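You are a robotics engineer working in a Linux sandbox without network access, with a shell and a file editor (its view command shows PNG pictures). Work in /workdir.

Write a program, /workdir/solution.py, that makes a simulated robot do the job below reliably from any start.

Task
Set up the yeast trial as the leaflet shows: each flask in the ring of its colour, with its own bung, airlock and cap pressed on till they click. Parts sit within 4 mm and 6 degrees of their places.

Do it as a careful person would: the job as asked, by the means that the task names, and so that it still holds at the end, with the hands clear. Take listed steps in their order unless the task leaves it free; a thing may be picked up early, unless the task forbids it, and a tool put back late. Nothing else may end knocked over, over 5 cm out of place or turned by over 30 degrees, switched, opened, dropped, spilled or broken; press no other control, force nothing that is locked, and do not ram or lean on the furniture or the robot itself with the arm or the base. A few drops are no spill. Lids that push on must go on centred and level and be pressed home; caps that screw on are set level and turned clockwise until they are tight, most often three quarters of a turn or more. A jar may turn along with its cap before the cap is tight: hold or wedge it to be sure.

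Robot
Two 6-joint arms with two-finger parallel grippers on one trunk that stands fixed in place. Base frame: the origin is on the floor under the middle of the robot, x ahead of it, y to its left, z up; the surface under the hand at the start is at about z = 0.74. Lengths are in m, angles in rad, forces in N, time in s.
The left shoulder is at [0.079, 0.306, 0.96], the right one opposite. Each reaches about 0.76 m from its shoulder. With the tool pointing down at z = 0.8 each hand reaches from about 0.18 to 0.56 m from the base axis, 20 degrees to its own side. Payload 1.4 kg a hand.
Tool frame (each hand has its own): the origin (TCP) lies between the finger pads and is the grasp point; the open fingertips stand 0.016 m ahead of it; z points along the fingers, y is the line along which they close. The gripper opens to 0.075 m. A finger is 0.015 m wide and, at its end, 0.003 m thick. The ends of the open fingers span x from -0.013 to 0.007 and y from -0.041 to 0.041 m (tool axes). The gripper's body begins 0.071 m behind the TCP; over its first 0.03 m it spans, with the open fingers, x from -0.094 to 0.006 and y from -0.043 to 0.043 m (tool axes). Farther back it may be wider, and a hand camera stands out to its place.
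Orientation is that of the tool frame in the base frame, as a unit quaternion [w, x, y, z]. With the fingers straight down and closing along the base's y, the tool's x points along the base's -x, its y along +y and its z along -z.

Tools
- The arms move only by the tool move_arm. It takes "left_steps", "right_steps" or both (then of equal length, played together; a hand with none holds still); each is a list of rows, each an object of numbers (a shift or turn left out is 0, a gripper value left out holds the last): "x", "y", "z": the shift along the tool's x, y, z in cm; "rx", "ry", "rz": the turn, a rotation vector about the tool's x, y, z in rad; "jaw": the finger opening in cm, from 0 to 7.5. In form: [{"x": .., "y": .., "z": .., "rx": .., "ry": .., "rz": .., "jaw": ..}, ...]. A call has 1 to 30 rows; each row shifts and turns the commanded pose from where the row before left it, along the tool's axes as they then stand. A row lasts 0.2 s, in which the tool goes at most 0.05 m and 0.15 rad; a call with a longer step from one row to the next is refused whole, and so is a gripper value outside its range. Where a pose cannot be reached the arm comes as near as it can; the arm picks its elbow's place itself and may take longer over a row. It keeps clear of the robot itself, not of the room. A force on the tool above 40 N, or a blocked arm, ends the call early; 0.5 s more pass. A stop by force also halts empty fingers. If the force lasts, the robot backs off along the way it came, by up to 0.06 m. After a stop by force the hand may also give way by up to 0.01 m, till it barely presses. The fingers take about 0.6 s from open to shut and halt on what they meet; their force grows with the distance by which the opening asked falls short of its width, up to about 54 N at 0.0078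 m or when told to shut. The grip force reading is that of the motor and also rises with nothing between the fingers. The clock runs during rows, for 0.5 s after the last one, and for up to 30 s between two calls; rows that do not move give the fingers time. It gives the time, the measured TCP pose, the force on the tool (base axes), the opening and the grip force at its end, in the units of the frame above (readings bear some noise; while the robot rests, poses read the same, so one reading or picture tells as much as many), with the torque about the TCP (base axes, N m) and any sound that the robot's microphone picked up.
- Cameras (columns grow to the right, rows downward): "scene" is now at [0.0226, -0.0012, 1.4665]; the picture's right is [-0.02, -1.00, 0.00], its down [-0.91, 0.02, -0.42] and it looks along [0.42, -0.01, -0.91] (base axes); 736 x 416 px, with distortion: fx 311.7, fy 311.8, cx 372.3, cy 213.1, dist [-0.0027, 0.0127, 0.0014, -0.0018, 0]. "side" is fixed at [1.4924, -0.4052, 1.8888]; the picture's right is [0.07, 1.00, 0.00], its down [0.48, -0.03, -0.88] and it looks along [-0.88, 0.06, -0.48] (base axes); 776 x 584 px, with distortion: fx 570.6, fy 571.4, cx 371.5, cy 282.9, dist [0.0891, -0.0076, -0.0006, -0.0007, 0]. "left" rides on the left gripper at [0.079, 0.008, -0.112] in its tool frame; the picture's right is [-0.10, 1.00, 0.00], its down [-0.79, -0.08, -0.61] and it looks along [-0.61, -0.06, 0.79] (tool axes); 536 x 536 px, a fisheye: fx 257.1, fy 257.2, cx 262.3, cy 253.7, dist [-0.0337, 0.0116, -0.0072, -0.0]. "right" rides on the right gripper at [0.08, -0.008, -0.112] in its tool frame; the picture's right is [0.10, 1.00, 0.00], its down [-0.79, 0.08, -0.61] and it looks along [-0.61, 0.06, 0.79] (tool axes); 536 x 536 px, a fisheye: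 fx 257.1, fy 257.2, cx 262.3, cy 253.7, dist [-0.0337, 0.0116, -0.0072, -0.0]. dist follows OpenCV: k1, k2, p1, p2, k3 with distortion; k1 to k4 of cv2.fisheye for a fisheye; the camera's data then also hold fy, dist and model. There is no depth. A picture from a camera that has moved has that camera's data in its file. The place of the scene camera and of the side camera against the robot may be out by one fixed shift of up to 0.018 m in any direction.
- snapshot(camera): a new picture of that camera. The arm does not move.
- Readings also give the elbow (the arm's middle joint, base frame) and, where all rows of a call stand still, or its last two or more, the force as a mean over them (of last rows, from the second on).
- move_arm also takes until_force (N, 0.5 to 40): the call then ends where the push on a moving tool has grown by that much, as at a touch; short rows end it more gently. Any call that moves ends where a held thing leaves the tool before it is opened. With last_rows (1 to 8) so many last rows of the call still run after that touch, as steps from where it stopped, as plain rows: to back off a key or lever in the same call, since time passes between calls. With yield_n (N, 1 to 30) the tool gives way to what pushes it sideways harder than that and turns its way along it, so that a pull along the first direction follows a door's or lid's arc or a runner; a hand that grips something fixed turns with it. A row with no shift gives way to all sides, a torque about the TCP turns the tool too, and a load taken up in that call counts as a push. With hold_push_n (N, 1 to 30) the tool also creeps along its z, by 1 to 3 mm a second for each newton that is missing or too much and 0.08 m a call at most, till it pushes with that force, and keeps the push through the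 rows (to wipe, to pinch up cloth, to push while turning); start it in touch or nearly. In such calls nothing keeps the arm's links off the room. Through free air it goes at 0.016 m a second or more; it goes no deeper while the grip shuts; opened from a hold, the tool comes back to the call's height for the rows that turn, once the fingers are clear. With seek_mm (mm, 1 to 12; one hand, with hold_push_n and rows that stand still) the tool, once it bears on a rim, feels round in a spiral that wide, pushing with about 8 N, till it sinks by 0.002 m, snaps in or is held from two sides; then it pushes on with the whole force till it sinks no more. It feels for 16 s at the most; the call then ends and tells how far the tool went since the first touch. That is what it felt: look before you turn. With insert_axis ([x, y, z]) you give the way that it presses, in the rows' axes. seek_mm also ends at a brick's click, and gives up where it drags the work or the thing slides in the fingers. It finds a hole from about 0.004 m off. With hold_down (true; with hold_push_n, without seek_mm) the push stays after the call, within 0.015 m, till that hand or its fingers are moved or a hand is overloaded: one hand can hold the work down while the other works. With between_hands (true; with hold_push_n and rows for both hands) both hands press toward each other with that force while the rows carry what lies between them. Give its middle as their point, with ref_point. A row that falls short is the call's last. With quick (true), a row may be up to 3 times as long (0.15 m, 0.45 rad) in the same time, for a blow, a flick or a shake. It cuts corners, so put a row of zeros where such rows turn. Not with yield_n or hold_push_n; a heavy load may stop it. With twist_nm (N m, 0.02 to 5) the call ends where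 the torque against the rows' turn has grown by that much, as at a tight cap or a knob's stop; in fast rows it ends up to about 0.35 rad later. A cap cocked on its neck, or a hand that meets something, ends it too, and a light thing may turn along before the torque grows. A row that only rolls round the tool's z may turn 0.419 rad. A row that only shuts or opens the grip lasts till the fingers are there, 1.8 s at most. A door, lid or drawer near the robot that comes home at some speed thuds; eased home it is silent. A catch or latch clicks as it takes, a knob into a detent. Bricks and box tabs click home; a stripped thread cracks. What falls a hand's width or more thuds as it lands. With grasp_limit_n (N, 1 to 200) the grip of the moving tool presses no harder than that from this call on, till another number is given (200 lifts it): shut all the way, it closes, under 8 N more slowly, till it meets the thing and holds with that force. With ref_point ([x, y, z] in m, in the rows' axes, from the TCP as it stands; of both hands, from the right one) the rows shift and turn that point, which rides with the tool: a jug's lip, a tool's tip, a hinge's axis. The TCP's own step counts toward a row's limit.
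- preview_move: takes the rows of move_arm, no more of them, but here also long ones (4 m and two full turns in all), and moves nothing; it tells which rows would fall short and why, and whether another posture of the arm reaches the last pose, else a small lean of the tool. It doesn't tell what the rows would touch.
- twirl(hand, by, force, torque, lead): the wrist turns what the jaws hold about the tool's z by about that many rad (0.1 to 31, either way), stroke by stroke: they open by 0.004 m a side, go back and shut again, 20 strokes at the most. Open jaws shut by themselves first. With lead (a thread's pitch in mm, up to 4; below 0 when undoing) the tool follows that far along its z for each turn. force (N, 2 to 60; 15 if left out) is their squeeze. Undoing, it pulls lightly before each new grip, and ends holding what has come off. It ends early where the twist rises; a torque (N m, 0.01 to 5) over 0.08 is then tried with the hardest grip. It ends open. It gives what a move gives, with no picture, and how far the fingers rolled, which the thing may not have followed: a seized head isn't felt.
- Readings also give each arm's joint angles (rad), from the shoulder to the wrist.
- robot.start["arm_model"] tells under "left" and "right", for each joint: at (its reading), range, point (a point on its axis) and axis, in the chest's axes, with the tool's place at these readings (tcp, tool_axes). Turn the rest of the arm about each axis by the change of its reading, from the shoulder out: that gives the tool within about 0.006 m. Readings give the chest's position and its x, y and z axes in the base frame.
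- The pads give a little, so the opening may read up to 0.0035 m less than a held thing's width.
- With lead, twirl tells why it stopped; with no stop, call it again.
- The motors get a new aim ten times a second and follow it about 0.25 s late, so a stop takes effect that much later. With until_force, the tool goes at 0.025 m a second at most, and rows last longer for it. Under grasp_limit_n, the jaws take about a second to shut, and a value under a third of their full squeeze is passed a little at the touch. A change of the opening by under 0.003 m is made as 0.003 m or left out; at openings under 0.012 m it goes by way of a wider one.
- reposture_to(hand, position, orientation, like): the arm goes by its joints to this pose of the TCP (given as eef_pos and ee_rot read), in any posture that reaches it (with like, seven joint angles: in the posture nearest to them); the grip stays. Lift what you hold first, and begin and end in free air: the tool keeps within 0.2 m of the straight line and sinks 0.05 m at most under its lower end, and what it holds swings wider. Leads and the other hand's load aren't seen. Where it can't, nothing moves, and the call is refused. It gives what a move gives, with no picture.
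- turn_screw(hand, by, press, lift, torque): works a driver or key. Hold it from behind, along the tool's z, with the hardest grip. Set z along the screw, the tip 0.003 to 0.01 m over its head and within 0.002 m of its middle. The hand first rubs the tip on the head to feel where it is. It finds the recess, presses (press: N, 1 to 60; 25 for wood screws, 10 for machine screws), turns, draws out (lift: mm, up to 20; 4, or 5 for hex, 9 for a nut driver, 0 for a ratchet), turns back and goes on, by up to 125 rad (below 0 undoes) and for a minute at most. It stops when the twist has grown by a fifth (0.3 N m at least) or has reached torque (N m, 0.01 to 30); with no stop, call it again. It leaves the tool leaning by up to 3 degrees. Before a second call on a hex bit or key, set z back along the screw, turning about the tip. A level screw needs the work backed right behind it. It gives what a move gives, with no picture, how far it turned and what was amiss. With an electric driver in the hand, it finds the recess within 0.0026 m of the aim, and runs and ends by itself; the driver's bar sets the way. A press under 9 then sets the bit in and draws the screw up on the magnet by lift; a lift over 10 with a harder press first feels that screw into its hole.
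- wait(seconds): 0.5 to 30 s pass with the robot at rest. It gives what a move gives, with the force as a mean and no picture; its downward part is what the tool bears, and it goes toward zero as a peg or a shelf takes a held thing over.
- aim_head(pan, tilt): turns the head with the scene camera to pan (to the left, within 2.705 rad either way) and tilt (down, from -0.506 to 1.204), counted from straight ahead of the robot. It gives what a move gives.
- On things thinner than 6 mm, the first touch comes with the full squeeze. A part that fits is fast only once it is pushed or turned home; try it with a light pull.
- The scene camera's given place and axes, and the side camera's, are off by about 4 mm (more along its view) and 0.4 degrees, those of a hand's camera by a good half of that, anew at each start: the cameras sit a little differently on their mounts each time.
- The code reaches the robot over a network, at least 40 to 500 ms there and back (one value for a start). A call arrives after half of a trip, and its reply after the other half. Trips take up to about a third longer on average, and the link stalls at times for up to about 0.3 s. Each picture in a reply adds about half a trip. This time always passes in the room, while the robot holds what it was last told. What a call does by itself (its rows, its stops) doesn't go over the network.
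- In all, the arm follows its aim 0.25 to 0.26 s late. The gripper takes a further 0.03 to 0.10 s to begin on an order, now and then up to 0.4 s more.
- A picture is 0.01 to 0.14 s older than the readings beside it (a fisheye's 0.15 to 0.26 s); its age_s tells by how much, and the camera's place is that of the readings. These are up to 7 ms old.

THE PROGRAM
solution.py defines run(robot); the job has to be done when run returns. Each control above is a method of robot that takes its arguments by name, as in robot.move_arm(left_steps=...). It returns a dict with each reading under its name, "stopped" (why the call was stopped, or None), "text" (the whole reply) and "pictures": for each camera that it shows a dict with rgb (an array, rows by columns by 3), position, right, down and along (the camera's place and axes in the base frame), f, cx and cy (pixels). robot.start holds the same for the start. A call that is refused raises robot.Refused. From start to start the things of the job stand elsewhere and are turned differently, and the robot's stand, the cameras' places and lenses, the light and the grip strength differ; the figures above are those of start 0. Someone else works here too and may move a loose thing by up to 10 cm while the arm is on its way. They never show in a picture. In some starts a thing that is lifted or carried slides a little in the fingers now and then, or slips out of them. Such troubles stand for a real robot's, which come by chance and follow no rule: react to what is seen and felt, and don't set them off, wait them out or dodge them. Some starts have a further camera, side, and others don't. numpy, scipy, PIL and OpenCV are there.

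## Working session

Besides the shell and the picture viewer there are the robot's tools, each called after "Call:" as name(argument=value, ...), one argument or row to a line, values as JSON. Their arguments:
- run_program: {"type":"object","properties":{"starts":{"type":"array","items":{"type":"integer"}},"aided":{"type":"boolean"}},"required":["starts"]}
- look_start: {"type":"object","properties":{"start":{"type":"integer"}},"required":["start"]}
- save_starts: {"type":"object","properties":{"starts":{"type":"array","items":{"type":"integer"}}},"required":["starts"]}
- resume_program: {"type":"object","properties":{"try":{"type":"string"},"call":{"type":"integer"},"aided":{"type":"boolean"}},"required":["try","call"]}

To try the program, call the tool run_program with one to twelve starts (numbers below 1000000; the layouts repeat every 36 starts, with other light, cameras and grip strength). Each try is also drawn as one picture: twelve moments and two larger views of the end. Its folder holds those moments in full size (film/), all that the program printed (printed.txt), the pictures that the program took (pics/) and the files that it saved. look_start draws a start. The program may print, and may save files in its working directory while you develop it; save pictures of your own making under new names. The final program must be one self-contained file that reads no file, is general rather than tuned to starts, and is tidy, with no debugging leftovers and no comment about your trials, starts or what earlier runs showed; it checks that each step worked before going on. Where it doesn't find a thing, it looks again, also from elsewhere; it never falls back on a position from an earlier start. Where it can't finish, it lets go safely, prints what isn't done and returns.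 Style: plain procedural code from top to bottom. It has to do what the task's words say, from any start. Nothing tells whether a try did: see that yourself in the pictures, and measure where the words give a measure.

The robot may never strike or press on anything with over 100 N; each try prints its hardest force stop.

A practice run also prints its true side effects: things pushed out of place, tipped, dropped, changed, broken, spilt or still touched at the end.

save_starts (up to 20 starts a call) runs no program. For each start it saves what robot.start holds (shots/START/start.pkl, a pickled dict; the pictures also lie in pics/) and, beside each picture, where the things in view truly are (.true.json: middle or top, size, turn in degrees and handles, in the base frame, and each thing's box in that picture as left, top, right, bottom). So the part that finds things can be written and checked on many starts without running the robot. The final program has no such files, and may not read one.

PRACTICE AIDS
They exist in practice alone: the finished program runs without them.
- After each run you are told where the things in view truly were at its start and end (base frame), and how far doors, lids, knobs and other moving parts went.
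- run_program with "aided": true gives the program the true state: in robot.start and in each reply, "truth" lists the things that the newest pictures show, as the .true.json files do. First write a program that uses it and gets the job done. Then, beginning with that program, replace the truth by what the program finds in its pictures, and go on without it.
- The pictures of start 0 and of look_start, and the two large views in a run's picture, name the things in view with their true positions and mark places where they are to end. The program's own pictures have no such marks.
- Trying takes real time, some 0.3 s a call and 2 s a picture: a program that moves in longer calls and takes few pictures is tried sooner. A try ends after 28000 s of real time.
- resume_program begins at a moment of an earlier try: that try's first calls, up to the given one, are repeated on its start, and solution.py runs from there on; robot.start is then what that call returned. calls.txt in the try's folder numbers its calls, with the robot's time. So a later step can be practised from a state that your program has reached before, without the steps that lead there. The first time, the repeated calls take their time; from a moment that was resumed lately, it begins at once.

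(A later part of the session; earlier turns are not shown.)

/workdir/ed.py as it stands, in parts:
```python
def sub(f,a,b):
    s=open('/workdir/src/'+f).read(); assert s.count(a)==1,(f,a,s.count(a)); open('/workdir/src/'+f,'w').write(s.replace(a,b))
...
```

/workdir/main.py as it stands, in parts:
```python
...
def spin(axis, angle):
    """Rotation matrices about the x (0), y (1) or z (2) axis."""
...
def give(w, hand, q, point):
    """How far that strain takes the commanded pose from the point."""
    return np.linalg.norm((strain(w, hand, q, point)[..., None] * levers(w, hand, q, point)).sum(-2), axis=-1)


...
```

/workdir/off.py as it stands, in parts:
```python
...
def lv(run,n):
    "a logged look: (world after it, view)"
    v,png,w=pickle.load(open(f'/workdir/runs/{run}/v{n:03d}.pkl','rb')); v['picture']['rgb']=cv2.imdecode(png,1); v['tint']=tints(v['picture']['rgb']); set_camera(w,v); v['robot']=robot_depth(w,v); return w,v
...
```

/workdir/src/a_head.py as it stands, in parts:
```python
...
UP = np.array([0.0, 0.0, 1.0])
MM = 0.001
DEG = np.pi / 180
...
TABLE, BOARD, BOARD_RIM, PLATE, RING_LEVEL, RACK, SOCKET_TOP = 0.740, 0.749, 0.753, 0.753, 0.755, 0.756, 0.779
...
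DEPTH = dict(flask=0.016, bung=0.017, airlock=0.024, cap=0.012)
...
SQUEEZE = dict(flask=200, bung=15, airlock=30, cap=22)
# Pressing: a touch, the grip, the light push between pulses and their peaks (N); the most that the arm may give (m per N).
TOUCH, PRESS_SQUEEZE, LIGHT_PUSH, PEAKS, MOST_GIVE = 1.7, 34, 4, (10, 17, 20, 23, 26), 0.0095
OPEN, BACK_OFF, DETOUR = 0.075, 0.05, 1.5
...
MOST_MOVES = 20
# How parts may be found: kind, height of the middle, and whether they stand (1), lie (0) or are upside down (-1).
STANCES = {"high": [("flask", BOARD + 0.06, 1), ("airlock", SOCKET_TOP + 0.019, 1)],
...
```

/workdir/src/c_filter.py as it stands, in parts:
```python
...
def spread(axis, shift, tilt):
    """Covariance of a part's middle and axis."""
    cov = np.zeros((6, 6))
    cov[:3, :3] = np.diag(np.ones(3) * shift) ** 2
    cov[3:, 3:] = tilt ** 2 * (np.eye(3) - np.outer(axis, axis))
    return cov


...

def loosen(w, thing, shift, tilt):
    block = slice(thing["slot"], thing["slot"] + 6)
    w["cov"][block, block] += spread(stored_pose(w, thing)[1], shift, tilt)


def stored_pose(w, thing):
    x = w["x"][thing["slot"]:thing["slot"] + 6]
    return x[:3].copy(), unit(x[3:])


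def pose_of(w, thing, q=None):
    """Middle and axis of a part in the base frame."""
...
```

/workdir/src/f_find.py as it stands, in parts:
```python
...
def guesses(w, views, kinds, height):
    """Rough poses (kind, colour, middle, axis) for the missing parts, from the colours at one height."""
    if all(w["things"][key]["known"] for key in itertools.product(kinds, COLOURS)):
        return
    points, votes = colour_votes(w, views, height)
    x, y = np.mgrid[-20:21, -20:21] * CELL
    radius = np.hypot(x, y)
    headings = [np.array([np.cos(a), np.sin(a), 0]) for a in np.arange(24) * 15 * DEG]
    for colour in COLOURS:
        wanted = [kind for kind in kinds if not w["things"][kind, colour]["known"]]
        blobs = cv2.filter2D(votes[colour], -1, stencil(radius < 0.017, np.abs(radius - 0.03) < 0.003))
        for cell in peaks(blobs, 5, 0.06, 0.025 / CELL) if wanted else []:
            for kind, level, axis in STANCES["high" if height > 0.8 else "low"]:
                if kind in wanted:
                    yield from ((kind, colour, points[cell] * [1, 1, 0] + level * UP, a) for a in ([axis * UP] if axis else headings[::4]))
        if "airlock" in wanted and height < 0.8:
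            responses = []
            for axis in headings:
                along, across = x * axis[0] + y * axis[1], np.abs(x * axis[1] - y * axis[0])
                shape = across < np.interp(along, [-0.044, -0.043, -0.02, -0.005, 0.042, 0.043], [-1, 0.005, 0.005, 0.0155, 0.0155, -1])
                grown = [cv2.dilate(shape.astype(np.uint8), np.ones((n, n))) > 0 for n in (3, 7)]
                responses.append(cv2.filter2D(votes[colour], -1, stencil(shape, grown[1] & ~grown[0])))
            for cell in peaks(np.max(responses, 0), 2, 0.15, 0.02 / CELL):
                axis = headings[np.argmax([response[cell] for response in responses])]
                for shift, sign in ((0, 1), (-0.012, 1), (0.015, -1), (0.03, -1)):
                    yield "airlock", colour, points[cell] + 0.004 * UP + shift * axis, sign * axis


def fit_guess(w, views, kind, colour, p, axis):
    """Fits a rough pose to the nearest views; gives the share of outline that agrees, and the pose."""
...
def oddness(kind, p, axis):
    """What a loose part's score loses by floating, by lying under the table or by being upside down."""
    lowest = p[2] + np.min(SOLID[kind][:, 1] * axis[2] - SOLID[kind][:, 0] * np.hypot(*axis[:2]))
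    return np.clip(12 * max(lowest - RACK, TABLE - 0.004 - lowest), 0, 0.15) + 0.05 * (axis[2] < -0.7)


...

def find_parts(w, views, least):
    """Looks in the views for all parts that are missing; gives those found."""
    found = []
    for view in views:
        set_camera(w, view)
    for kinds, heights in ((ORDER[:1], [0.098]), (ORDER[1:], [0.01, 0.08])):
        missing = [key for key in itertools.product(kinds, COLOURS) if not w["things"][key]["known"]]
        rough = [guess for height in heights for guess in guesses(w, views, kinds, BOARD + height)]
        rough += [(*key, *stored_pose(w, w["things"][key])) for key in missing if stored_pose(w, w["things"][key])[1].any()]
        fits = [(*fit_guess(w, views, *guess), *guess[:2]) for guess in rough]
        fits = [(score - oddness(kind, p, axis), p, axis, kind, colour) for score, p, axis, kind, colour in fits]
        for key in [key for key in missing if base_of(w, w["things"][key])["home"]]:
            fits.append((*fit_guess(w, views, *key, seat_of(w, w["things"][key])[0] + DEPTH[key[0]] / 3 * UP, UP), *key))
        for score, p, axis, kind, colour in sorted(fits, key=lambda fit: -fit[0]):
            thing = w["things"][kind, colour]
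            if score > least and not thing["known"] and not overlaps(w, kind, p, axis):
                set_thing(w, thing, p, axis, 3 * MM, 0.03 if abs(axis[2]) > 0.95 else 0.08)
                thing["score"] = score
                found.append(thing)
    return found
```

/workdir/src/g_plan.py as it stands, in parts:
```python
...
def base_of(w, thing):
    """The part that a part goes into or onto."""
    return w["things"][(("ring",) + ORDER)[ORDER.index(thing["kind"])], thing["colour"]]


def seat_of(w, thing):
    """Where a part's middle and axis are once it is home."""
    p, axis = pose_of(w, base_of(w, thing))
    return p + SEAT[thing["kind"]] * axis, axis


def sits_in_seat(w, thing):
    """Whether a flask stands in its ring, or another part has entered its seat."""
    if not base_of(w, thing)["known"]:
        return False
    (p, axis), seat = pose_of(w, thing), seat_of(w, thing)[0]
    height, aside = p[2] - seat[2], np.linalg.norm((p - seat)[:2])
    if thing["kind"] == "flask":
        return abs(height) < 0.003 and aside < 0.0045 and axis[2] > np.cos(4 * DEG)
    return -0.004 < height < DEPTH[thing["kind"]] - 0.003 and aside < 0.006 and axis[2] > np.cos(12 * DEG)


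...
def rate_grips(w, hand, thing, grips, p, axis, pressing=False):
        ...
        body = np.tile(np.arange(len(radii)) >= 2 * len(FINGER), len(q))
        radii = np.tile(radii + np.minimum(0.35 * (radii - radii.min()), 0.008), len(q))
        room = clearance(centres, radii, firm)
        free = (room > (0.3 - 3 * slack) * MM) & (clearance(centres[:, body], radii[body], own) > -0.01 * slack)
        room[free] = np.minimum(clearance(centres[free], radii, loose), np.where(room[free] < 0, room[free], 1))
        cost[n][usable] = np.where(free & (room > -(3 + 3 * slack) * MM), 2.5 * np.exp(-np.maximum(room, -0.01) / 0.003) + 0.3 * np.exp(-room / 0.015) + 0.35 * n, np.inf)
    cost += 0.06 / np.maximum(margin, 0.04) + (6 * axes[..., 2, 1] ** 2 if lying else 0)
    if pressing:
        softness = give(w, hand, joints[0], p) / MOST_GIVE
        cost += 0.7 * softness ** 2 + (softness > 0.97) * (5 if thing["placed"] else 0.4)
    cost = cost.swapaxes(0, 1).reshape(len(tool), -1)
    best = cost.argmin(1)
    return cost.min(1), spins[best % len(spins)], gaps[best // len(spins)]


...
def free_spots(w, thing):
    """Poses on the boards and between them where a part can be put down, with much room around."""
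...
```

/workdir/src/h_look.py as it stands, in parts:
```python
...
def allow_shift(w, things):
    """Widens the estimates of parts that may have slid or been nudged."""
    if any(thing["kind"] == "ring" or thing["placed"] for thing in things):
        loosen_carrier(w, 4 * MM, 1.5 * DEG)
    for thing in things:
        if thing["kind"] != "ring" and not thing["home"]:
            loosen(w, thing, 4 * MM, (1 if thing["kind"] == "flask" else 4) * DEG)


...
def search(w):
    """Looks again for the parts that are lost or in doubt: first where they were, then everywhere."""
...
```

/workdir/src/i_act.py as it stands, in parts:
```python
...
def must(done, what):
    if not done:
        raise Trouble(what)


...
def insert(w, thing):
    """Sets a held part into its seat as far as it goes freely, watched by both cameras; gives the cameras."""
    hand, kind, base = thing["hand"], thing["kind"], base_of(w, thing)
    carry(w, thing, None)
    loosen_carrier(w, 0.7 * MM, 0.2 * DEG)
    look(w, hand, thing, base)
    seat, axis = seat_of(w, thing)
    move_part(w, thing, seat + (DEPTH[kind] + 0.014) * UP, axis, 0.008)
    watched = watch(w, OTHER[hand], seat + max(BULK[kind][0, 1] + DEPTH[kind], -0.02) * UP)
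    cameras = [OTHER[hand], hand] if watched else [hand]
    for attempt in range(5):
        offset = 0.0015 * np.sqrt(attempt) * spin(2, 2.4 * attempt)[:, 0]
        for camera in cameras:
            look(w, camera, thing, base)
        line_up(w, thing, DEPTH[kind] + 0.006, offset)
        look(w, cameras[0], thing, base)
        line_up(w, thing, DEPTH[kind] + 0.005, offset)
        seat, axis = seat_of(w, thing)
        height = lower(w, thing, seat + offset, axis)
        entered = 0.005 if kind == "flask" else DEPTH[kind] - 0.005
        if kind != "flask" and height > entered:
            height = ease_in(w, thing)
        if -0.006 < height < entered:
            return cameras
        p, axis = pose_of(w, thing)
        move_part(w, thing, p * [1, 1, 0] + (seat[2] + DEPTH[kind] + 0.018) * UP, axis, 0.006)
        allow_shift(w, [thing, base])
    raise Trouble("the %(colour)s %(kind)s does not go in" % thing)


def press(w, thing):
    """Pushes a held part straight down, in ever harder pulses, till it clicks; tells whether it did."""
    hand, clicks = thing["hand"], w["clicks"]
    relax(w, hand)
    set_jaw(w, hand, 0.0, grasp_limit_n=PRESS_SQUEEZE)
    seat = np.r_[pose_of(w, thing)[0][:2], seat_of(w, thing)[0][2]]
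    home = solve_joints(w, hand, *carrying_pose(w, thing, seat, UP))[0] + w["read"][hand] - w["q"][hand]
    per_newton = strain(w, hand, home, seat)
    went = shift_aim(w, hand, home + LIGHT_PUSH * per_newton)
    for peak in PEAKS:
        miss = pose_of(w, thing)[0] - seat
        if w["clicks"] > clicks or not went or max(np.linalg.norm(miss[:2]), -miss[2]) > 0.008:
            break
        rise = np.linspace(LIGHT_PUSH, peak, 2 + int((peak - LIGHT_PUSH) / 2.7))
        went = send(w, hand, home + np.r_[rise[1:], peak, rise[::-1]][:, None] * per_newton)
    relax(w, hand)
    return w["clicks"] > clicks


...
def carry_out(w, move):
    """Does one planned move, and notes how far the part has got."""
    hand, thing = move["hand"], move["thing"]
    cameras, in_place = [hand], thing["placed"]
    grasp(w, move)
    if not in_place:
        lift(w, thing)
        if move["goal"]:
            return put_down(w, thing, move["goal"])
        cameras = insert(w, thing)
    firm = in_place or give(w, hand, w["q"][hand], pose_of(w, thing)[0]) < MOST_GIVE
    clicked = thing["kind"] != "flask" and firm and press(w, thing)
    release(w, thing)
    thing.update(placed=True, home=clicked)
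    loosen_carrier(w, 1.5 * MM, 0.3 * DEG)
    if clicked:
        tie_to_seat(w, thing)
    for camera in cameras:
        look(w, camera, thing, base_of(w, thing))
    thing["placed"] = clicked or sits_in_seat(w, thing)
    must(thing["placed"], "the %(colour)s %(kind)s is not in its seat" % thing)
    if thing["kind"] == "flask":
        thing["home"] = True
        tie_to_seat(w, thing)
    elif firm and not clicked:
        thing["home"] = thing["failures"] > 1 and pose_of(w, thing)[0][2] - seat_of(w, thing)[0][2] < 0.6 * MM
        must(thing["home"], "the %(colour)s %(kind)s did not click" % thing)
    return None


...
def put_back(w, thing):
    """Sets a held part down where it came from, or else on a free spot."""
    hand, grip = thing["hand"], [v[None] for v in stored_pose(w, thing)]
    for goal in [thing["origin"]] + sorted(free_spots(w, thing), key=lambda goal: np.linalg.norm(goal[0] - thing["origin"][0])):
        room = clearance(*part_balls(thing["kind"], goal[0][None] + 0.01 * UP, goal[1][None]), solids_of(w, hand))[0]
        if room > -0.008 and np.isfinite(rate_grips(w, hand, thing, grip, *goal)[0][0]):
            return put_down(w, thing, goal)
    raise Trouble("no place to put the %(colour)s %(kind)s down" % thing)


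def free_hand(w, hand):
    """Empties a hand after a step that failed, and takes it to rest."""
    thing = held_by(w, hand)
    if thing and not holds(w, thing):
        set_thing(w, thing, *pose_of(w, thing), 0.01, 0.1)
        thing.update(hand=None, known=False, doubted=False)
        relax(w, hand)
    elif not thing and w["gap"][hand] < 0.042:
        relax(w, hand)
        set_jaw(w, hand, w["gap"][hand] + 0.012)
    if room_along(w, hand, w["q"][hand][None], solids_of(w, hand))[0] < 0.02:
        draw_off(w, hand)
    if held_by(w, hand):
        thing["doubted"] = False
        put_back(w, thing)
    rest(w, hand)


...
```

```bash
cd /workdir; python - <<'E'
from ed import *
sub('a_head.py','''# Pressing: a touch, the grip, the light push between pulses and their peaks (N); the most that the arm may give (m per N).
TOUCH, PRESS_SQUEEZE, LIGHT_PUSH, PEAKS, MOST_GIVE = 1.7, 34, 4, (10, 17, 20, 23, 26), 0.0095''','''# Pressing: a touch, the grip, the light push between pulses, their peaks and a firm push (N).
TOUCH, PRESS_SQUEEZE, LIGHT_PUSH, PEAKS, FIRM_PUSH = 1.7, 34, 4, (10, 17, 20, 23, 26, 29), 25
# How far the soft arm's commanded pose may lie from its true one before it counts as blocked.
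MOST_GIVE = 0.235''')
sub('g_plan.py','softness = give(w, hand, joints[0], p) / MOST_GIVE','softness = FIRM_PUSH * give(w, hand, joints[0], p) / MOST_GIVE')
sub('i_act.py','''    for peak in PEAKS:
''','''    for peak in np.unique(np.minimum(PEAKS, MOST_GIVE / give(w, hand, home, seat))):
''')
sub('i_act.py','''    firm = in_place or give(w, hand, w["q"][hand], pose_of(w, thing)[0]) < MOST_GIVE
    clicked = thing["kind"] != "flask" and firm and press(w, thing)
''','''    clicked = thing["kind"] != "flask" and press(w, thing)
''')
sub('i_act.py','    elif firm and not clicked:','    elif not clicked:')
sub('i_act.py','''        if -0.006 < height < entered:
            return cameras
''','''        thing["doubted"] = height < -0.005
        if height < entered and not thing["doubted"]:
            return cameras
''')
sub('i_act.py','''        allow_shift(w, [thing, base])
''','''        must(not thing["doubted"], "the %(colour)s %(kind)s met nothing" % thing)
        allow_shift(w, [thing, base])
''')
sub('i_act.py','''    for goal in [thing["origin"]] + sorted(free_spots(w, thing), key=lambda goal: np.linalg.norm(goal[0] - thing["origin"][0])):
''','''    goals = sorted(free_spots(w, thing), key=lambda goal: np.linalg.norm(goal[0] - pose_of(w, thing)[0]))
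    for goal in [thing["origin"]] * bool(oddness(thing["kind"], *thing["origin"]) < 0.06) + goals:
''')
sub('i_act.py','''    """Sets a held part down where it came from, or else on a free spot."""''','''    """Sets a held part down where it came from, if it rested well there, or else on a free spot."""''')
sub('i_act.py','''        thing["doubted"] = False
        put_back(w, thing)
''','''        doubted, thing["doubted"] = thing["doubted"], False
        put_back(w, thing)
        thing["doubted"] |= doubted
''')
sub('g_plan.py','aside < 0.006 and axis[2] > np.cos(12 * DEG)','aside < 0.006 and axis[2] > np.cos(15 * DEG)')
sub('f_find.py','if base_of(w, w["things"][key])["home"]]:','if key[0] != "flask" and base_of(w, w["things"][key])["known"]]:')
sub('f_find.py','''            fits.append((*fit_guess(w, views, *key, seat_of(w, w["things"][key])[0] + DEPTH[key[0]] / 3 * UP, UP), *key))
''','''            p, axis = seat_of(w, w["things"][key])
            fits.append((*fit_guess(w, views, *key, p + DEPTH[key[0]] / 3 * axis, axis), *key))
''')
sub('h_look.py','''        if thing["kind"] != "ring" and not thing["home"]:
            loosen(w, thing, 4 * MM, (1 if thing["kind"] == "flask" else 4) * DEG)
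''','''        if thing["hand"] or thing["placed"] and not thing["home"]:
            loosen(w, thing, 4 * MM, (1 if thing["kind"] == "flask" else 4) * DEG, 0)
        elif thing["kind"] != "ring" and not thing["home"]:
            loosen(w, thing, np.array([4, 4, 1.5]) * MM, DEG, 4 * DEG)
''')
sub('c_filter.py','''def loosen(w, thing, shift, tilt):
    block = slice(thing["slot"], thing["slot"] + 6)
    w["cov"][block, block] += spread(stored_pose(w, thing)[1], shift, tilt)
''','''def loosen(w, thing, shift, tilt, swing):
    block, axis = slice(thing["slot"], thing["slot"] + 6), stored_pose(w, thing)[1]
    sideways = np.r_[0, 0, 0, swing * np.cross(UP, axis)]
    w["cov"][block, block] += spread(axis, shift, tilt) + np.outer(sideways, sideways)
''')
sub('f_find.py','''def find_parts(w''','''def other_stances(kind, p, axis):
    """Rough poses that a resting part could be mistaken for."""
    if kind == "airlock" and axis[2] < 0.7:
        return [(p + shift * axis, axis * [-1, -1, 1]) for shift in (0.015, 0.03)]
    if kind == "bung" and p[2] < 0.79:
        axes = [UP, -UP] + [spin(2, a) @ BUNG_ON_SIDE for a in np.arange(0, 360, 60) * DEG]
        return [(p * [1, 1, 0] + (BOARD + 0.012) * UP, other) for other in axes]
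    return []


def better_stance(w, view, thing):
    """A quite different pose of a part that fits a close view much better than its present one, or None."""
    key, (p, axis) = (thing["kind"], thing["colour"]), pose_of(w, thing)
    fits = [fit_guess(w, [view], *key, *pose) for pose in [(p, axis)] + other_stances(thing["kind"], p, axis)]
    scores = [score - oddness(thing["kind"], middle, other) + 0.15 * (other @ axis > 0.9) for score, middle, other in fits]
    score, middle, other = fits[int(np.argmax(scores))]
    return (middle, other) if score > 0.5 and other @ axis < 0.9 else None


def find_parts(w''')
sub('a_head.py','''# How parts may be found''','''BUNG_ON_SIDE = np.array([np.cos(12 * DEG), 0, np.sin(12 * DEG)])
# How parts may be found''')
sub('f_find.py','''([axis * UP] if axis else headings[::4]))''','''([axis * UP] if axis else spin(2, np.arange(6) * 60 * DEG) @ BUNG_ON_SIDE))''')
E
./build.sh; cat > t16.py <<'E'
"stance re-check on all logged first grasp looks"
from plan import *
R=[]
for d in sorted(glob.glob('runs/02[013]_start*'))[int(sys.argv[1])::2]:
    L=open(d+'/log.txt').read().split('\n')
    for i,l in enumerate(L):
        if l.startswith('==') and l.split()[2] in('bung','airlock') and 'PRESSONLY' not in l:
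            m=next((x for x in L[i+1:i+4] if x.startswith('  look#')),None)
            if not m: continue
            n=int(re.search(r'#(\d+)',m)[1]); w,v=lv(d[5:],n); key=(l.split()[2],l.split()[1]); t=w['things'][key]; p,a=pose_of(w,t)
            if v['fits'].get(key,(0,0))[1]>.8: continue
            F=[fit_guess(w,[v],*key,*q) for q in [(p,a)]+other_stances(key[0],p,a)]; S=[(s-oddness(key[0],m_,o),o@a>.9) for s,m_,o in F]
            same=max([s for s,k in S if k],default=0); alt=max([s for s,k in S if not k],default=0); R.append(alt-same)
            if alt>same-.03: print(d[5:],n,key,f'{v["fits"].get(key,(0,0))[1]:.2f} same {same:.2f} alt {alt:.2f}',a.round(2),better_stance(w,v,t),m.split(']')[-1],flush=True)
print(len(R))
E
export OPENBLAS_NUM_THREADS=1; python t16.py 0 > /tmp/o1 & python t16.py 1 > /tmp/o2; wait; cat /tmp/o1 /tmp/o2
```

```text
020_start7 703 ('airlock', 'yellow') 0.72 same 0.59 alt 0.66 [-0.79  0.62 -0.02] None , 91)
021_start0 180 ('bung', 'yellow') 0.76 same 0.60 alt 0.59 [ 0. -0.  1.] None , 0)
021_start16 492 ('airlock', 'blue') 0.54 same 0.40 alt 0.65 [-0.89  0.45  0.  ] (array([ 0.563, -0.396,  0.754]), array([ 0.907, -0.417, -0.058])) , 90)
023_start13 580 ('airlock', 'blue') 0.58 same 0.38 alt 0.42 [-0.49  0.87 -0.  ] None , 91)
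023_start19 400 ('airlock', 'blue') 0.55 same 0.51 alt 0.81 [ 0.99 -0.17 -0.03] (array([ 0.498, -0.313,  0.765]), array([-0.985,  0.174,  0.016])) , 90)
023_start21 381 ('airlock', 'yellow') 0.70 same 0.40 alt 0.48 [-0.78 -0.62 -0.02] None , 91)
023_start23 382 ('airlock', 'yellow') 0.56 same 0.57 alt 0.60 [-0.64  0.77 -0.03] None , 91)
023_start23 440 ('airlock', 'blue') 0.42 same 0.34 alt 0.32 [-0.83 -0.56 -0.04] None , 91)
27
020_start8 408 ('airlock', 'yellow') 0.53 same 0.58 alt 0.73 [-1.    0.04  0.09] None , 90)
021_start11 349 ('airlock', 'blue') 0.39 same 0.42 alt 0.53 [-0.75  0.66 -0.03] None , 91)
021_start13 333 ('bung', 'yellow') 0.40 same 0.36 alt 0.70 [ 0.07 -0.06 -1.  ] (array([0.305, 0.251, 0.767]), array([-0.018, -0.022,  1.   ])) , 0)
021_start13 357 ('bung', 'yellow') 0.42 same 0.37 alt 0.75 [ 0.07 -0.06 -1.  ] (array([0.305, 0.249, 0.767]), array([-0.008, -0.009,  1.   ])) , 0)
021_start13 389 ('bung', 'yellow') 0.62 same 0.45 alt 0.63 [ 0.04 -0.06 -1.  ] (array([0.309, 0.254, 0.764]), array([-0.065, -0.   ,  0.998])) , 0)
021_start13 407 ('bung', 'yellow') 0.22 same 0.35 alt 0.74 [ 0.04 -0.09 -1.  ] (array([0.303, 0.25 , 0.768]), array([ 0.007, -0.021,  1.   ])) , 0)
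021_start13 430 ('bung', 'yellow') 0.38 same 0.25 alt 0.68 [ 0.08 -0.08 -0.99] (array([0.305, 0.244, 0.766]), array([ 0.001, -0.023,  1.   ])) , 0)
021_start17 412 ('airlock', 'red') 0.79 same 0.59 alt 0.57 [-0.48 -0.87  0.01] None , 91)
021_start17 503 ('airlock', 'blue') 0.43 same 0.36 alt 0.41 [-0.5   0.87  0.  ] None , 91)
023_start1 651 ('airlock', 'blue') 0.51 same 0.45 alt 0.43 [-0.5   0.87 -0.  ] None , 91)
023_start18 391 ('airlock', 'red') 0.74 same 0.59 alt 0.68 [-0.82 -0.57 -0.02] None , 91)
023_start20 552 ('airlock', 'blue') 0.67 same 0.62 alt 0.60 [ 0.98 -0.2   0.05] None , 84)
023_start24 471 ('airlock', 'red') 0.62 same 0.50 alt 0.66 [-0.99 -0.07  0.08] (array([ 0.276, -0.521,  0.767]), array([ 0.925,  0.212, -0.314])) , 86)
32
```

```bash
cd /workdir && wc -l src/*.py && cat build.sh
```

```text
   94 src/a_head.py
  125 src/b_kin.py
  184 src/c_filter.py
  226 src/d_pic.py
  266 src/e_move.py
  323 src/f_find.py
  186 src/g_plan.py
  181 src/h_look.py
  341 src/i_act.py
 1926 total
#!/bin/bash
cd /workdir; cat src/[a-z]_*.py > main.py; python - <<'PY'
s=open('/workdir/main.py').read().rstrip('\n')+'\n'; open('/workdir/main.py','w').write(s)
PY
```

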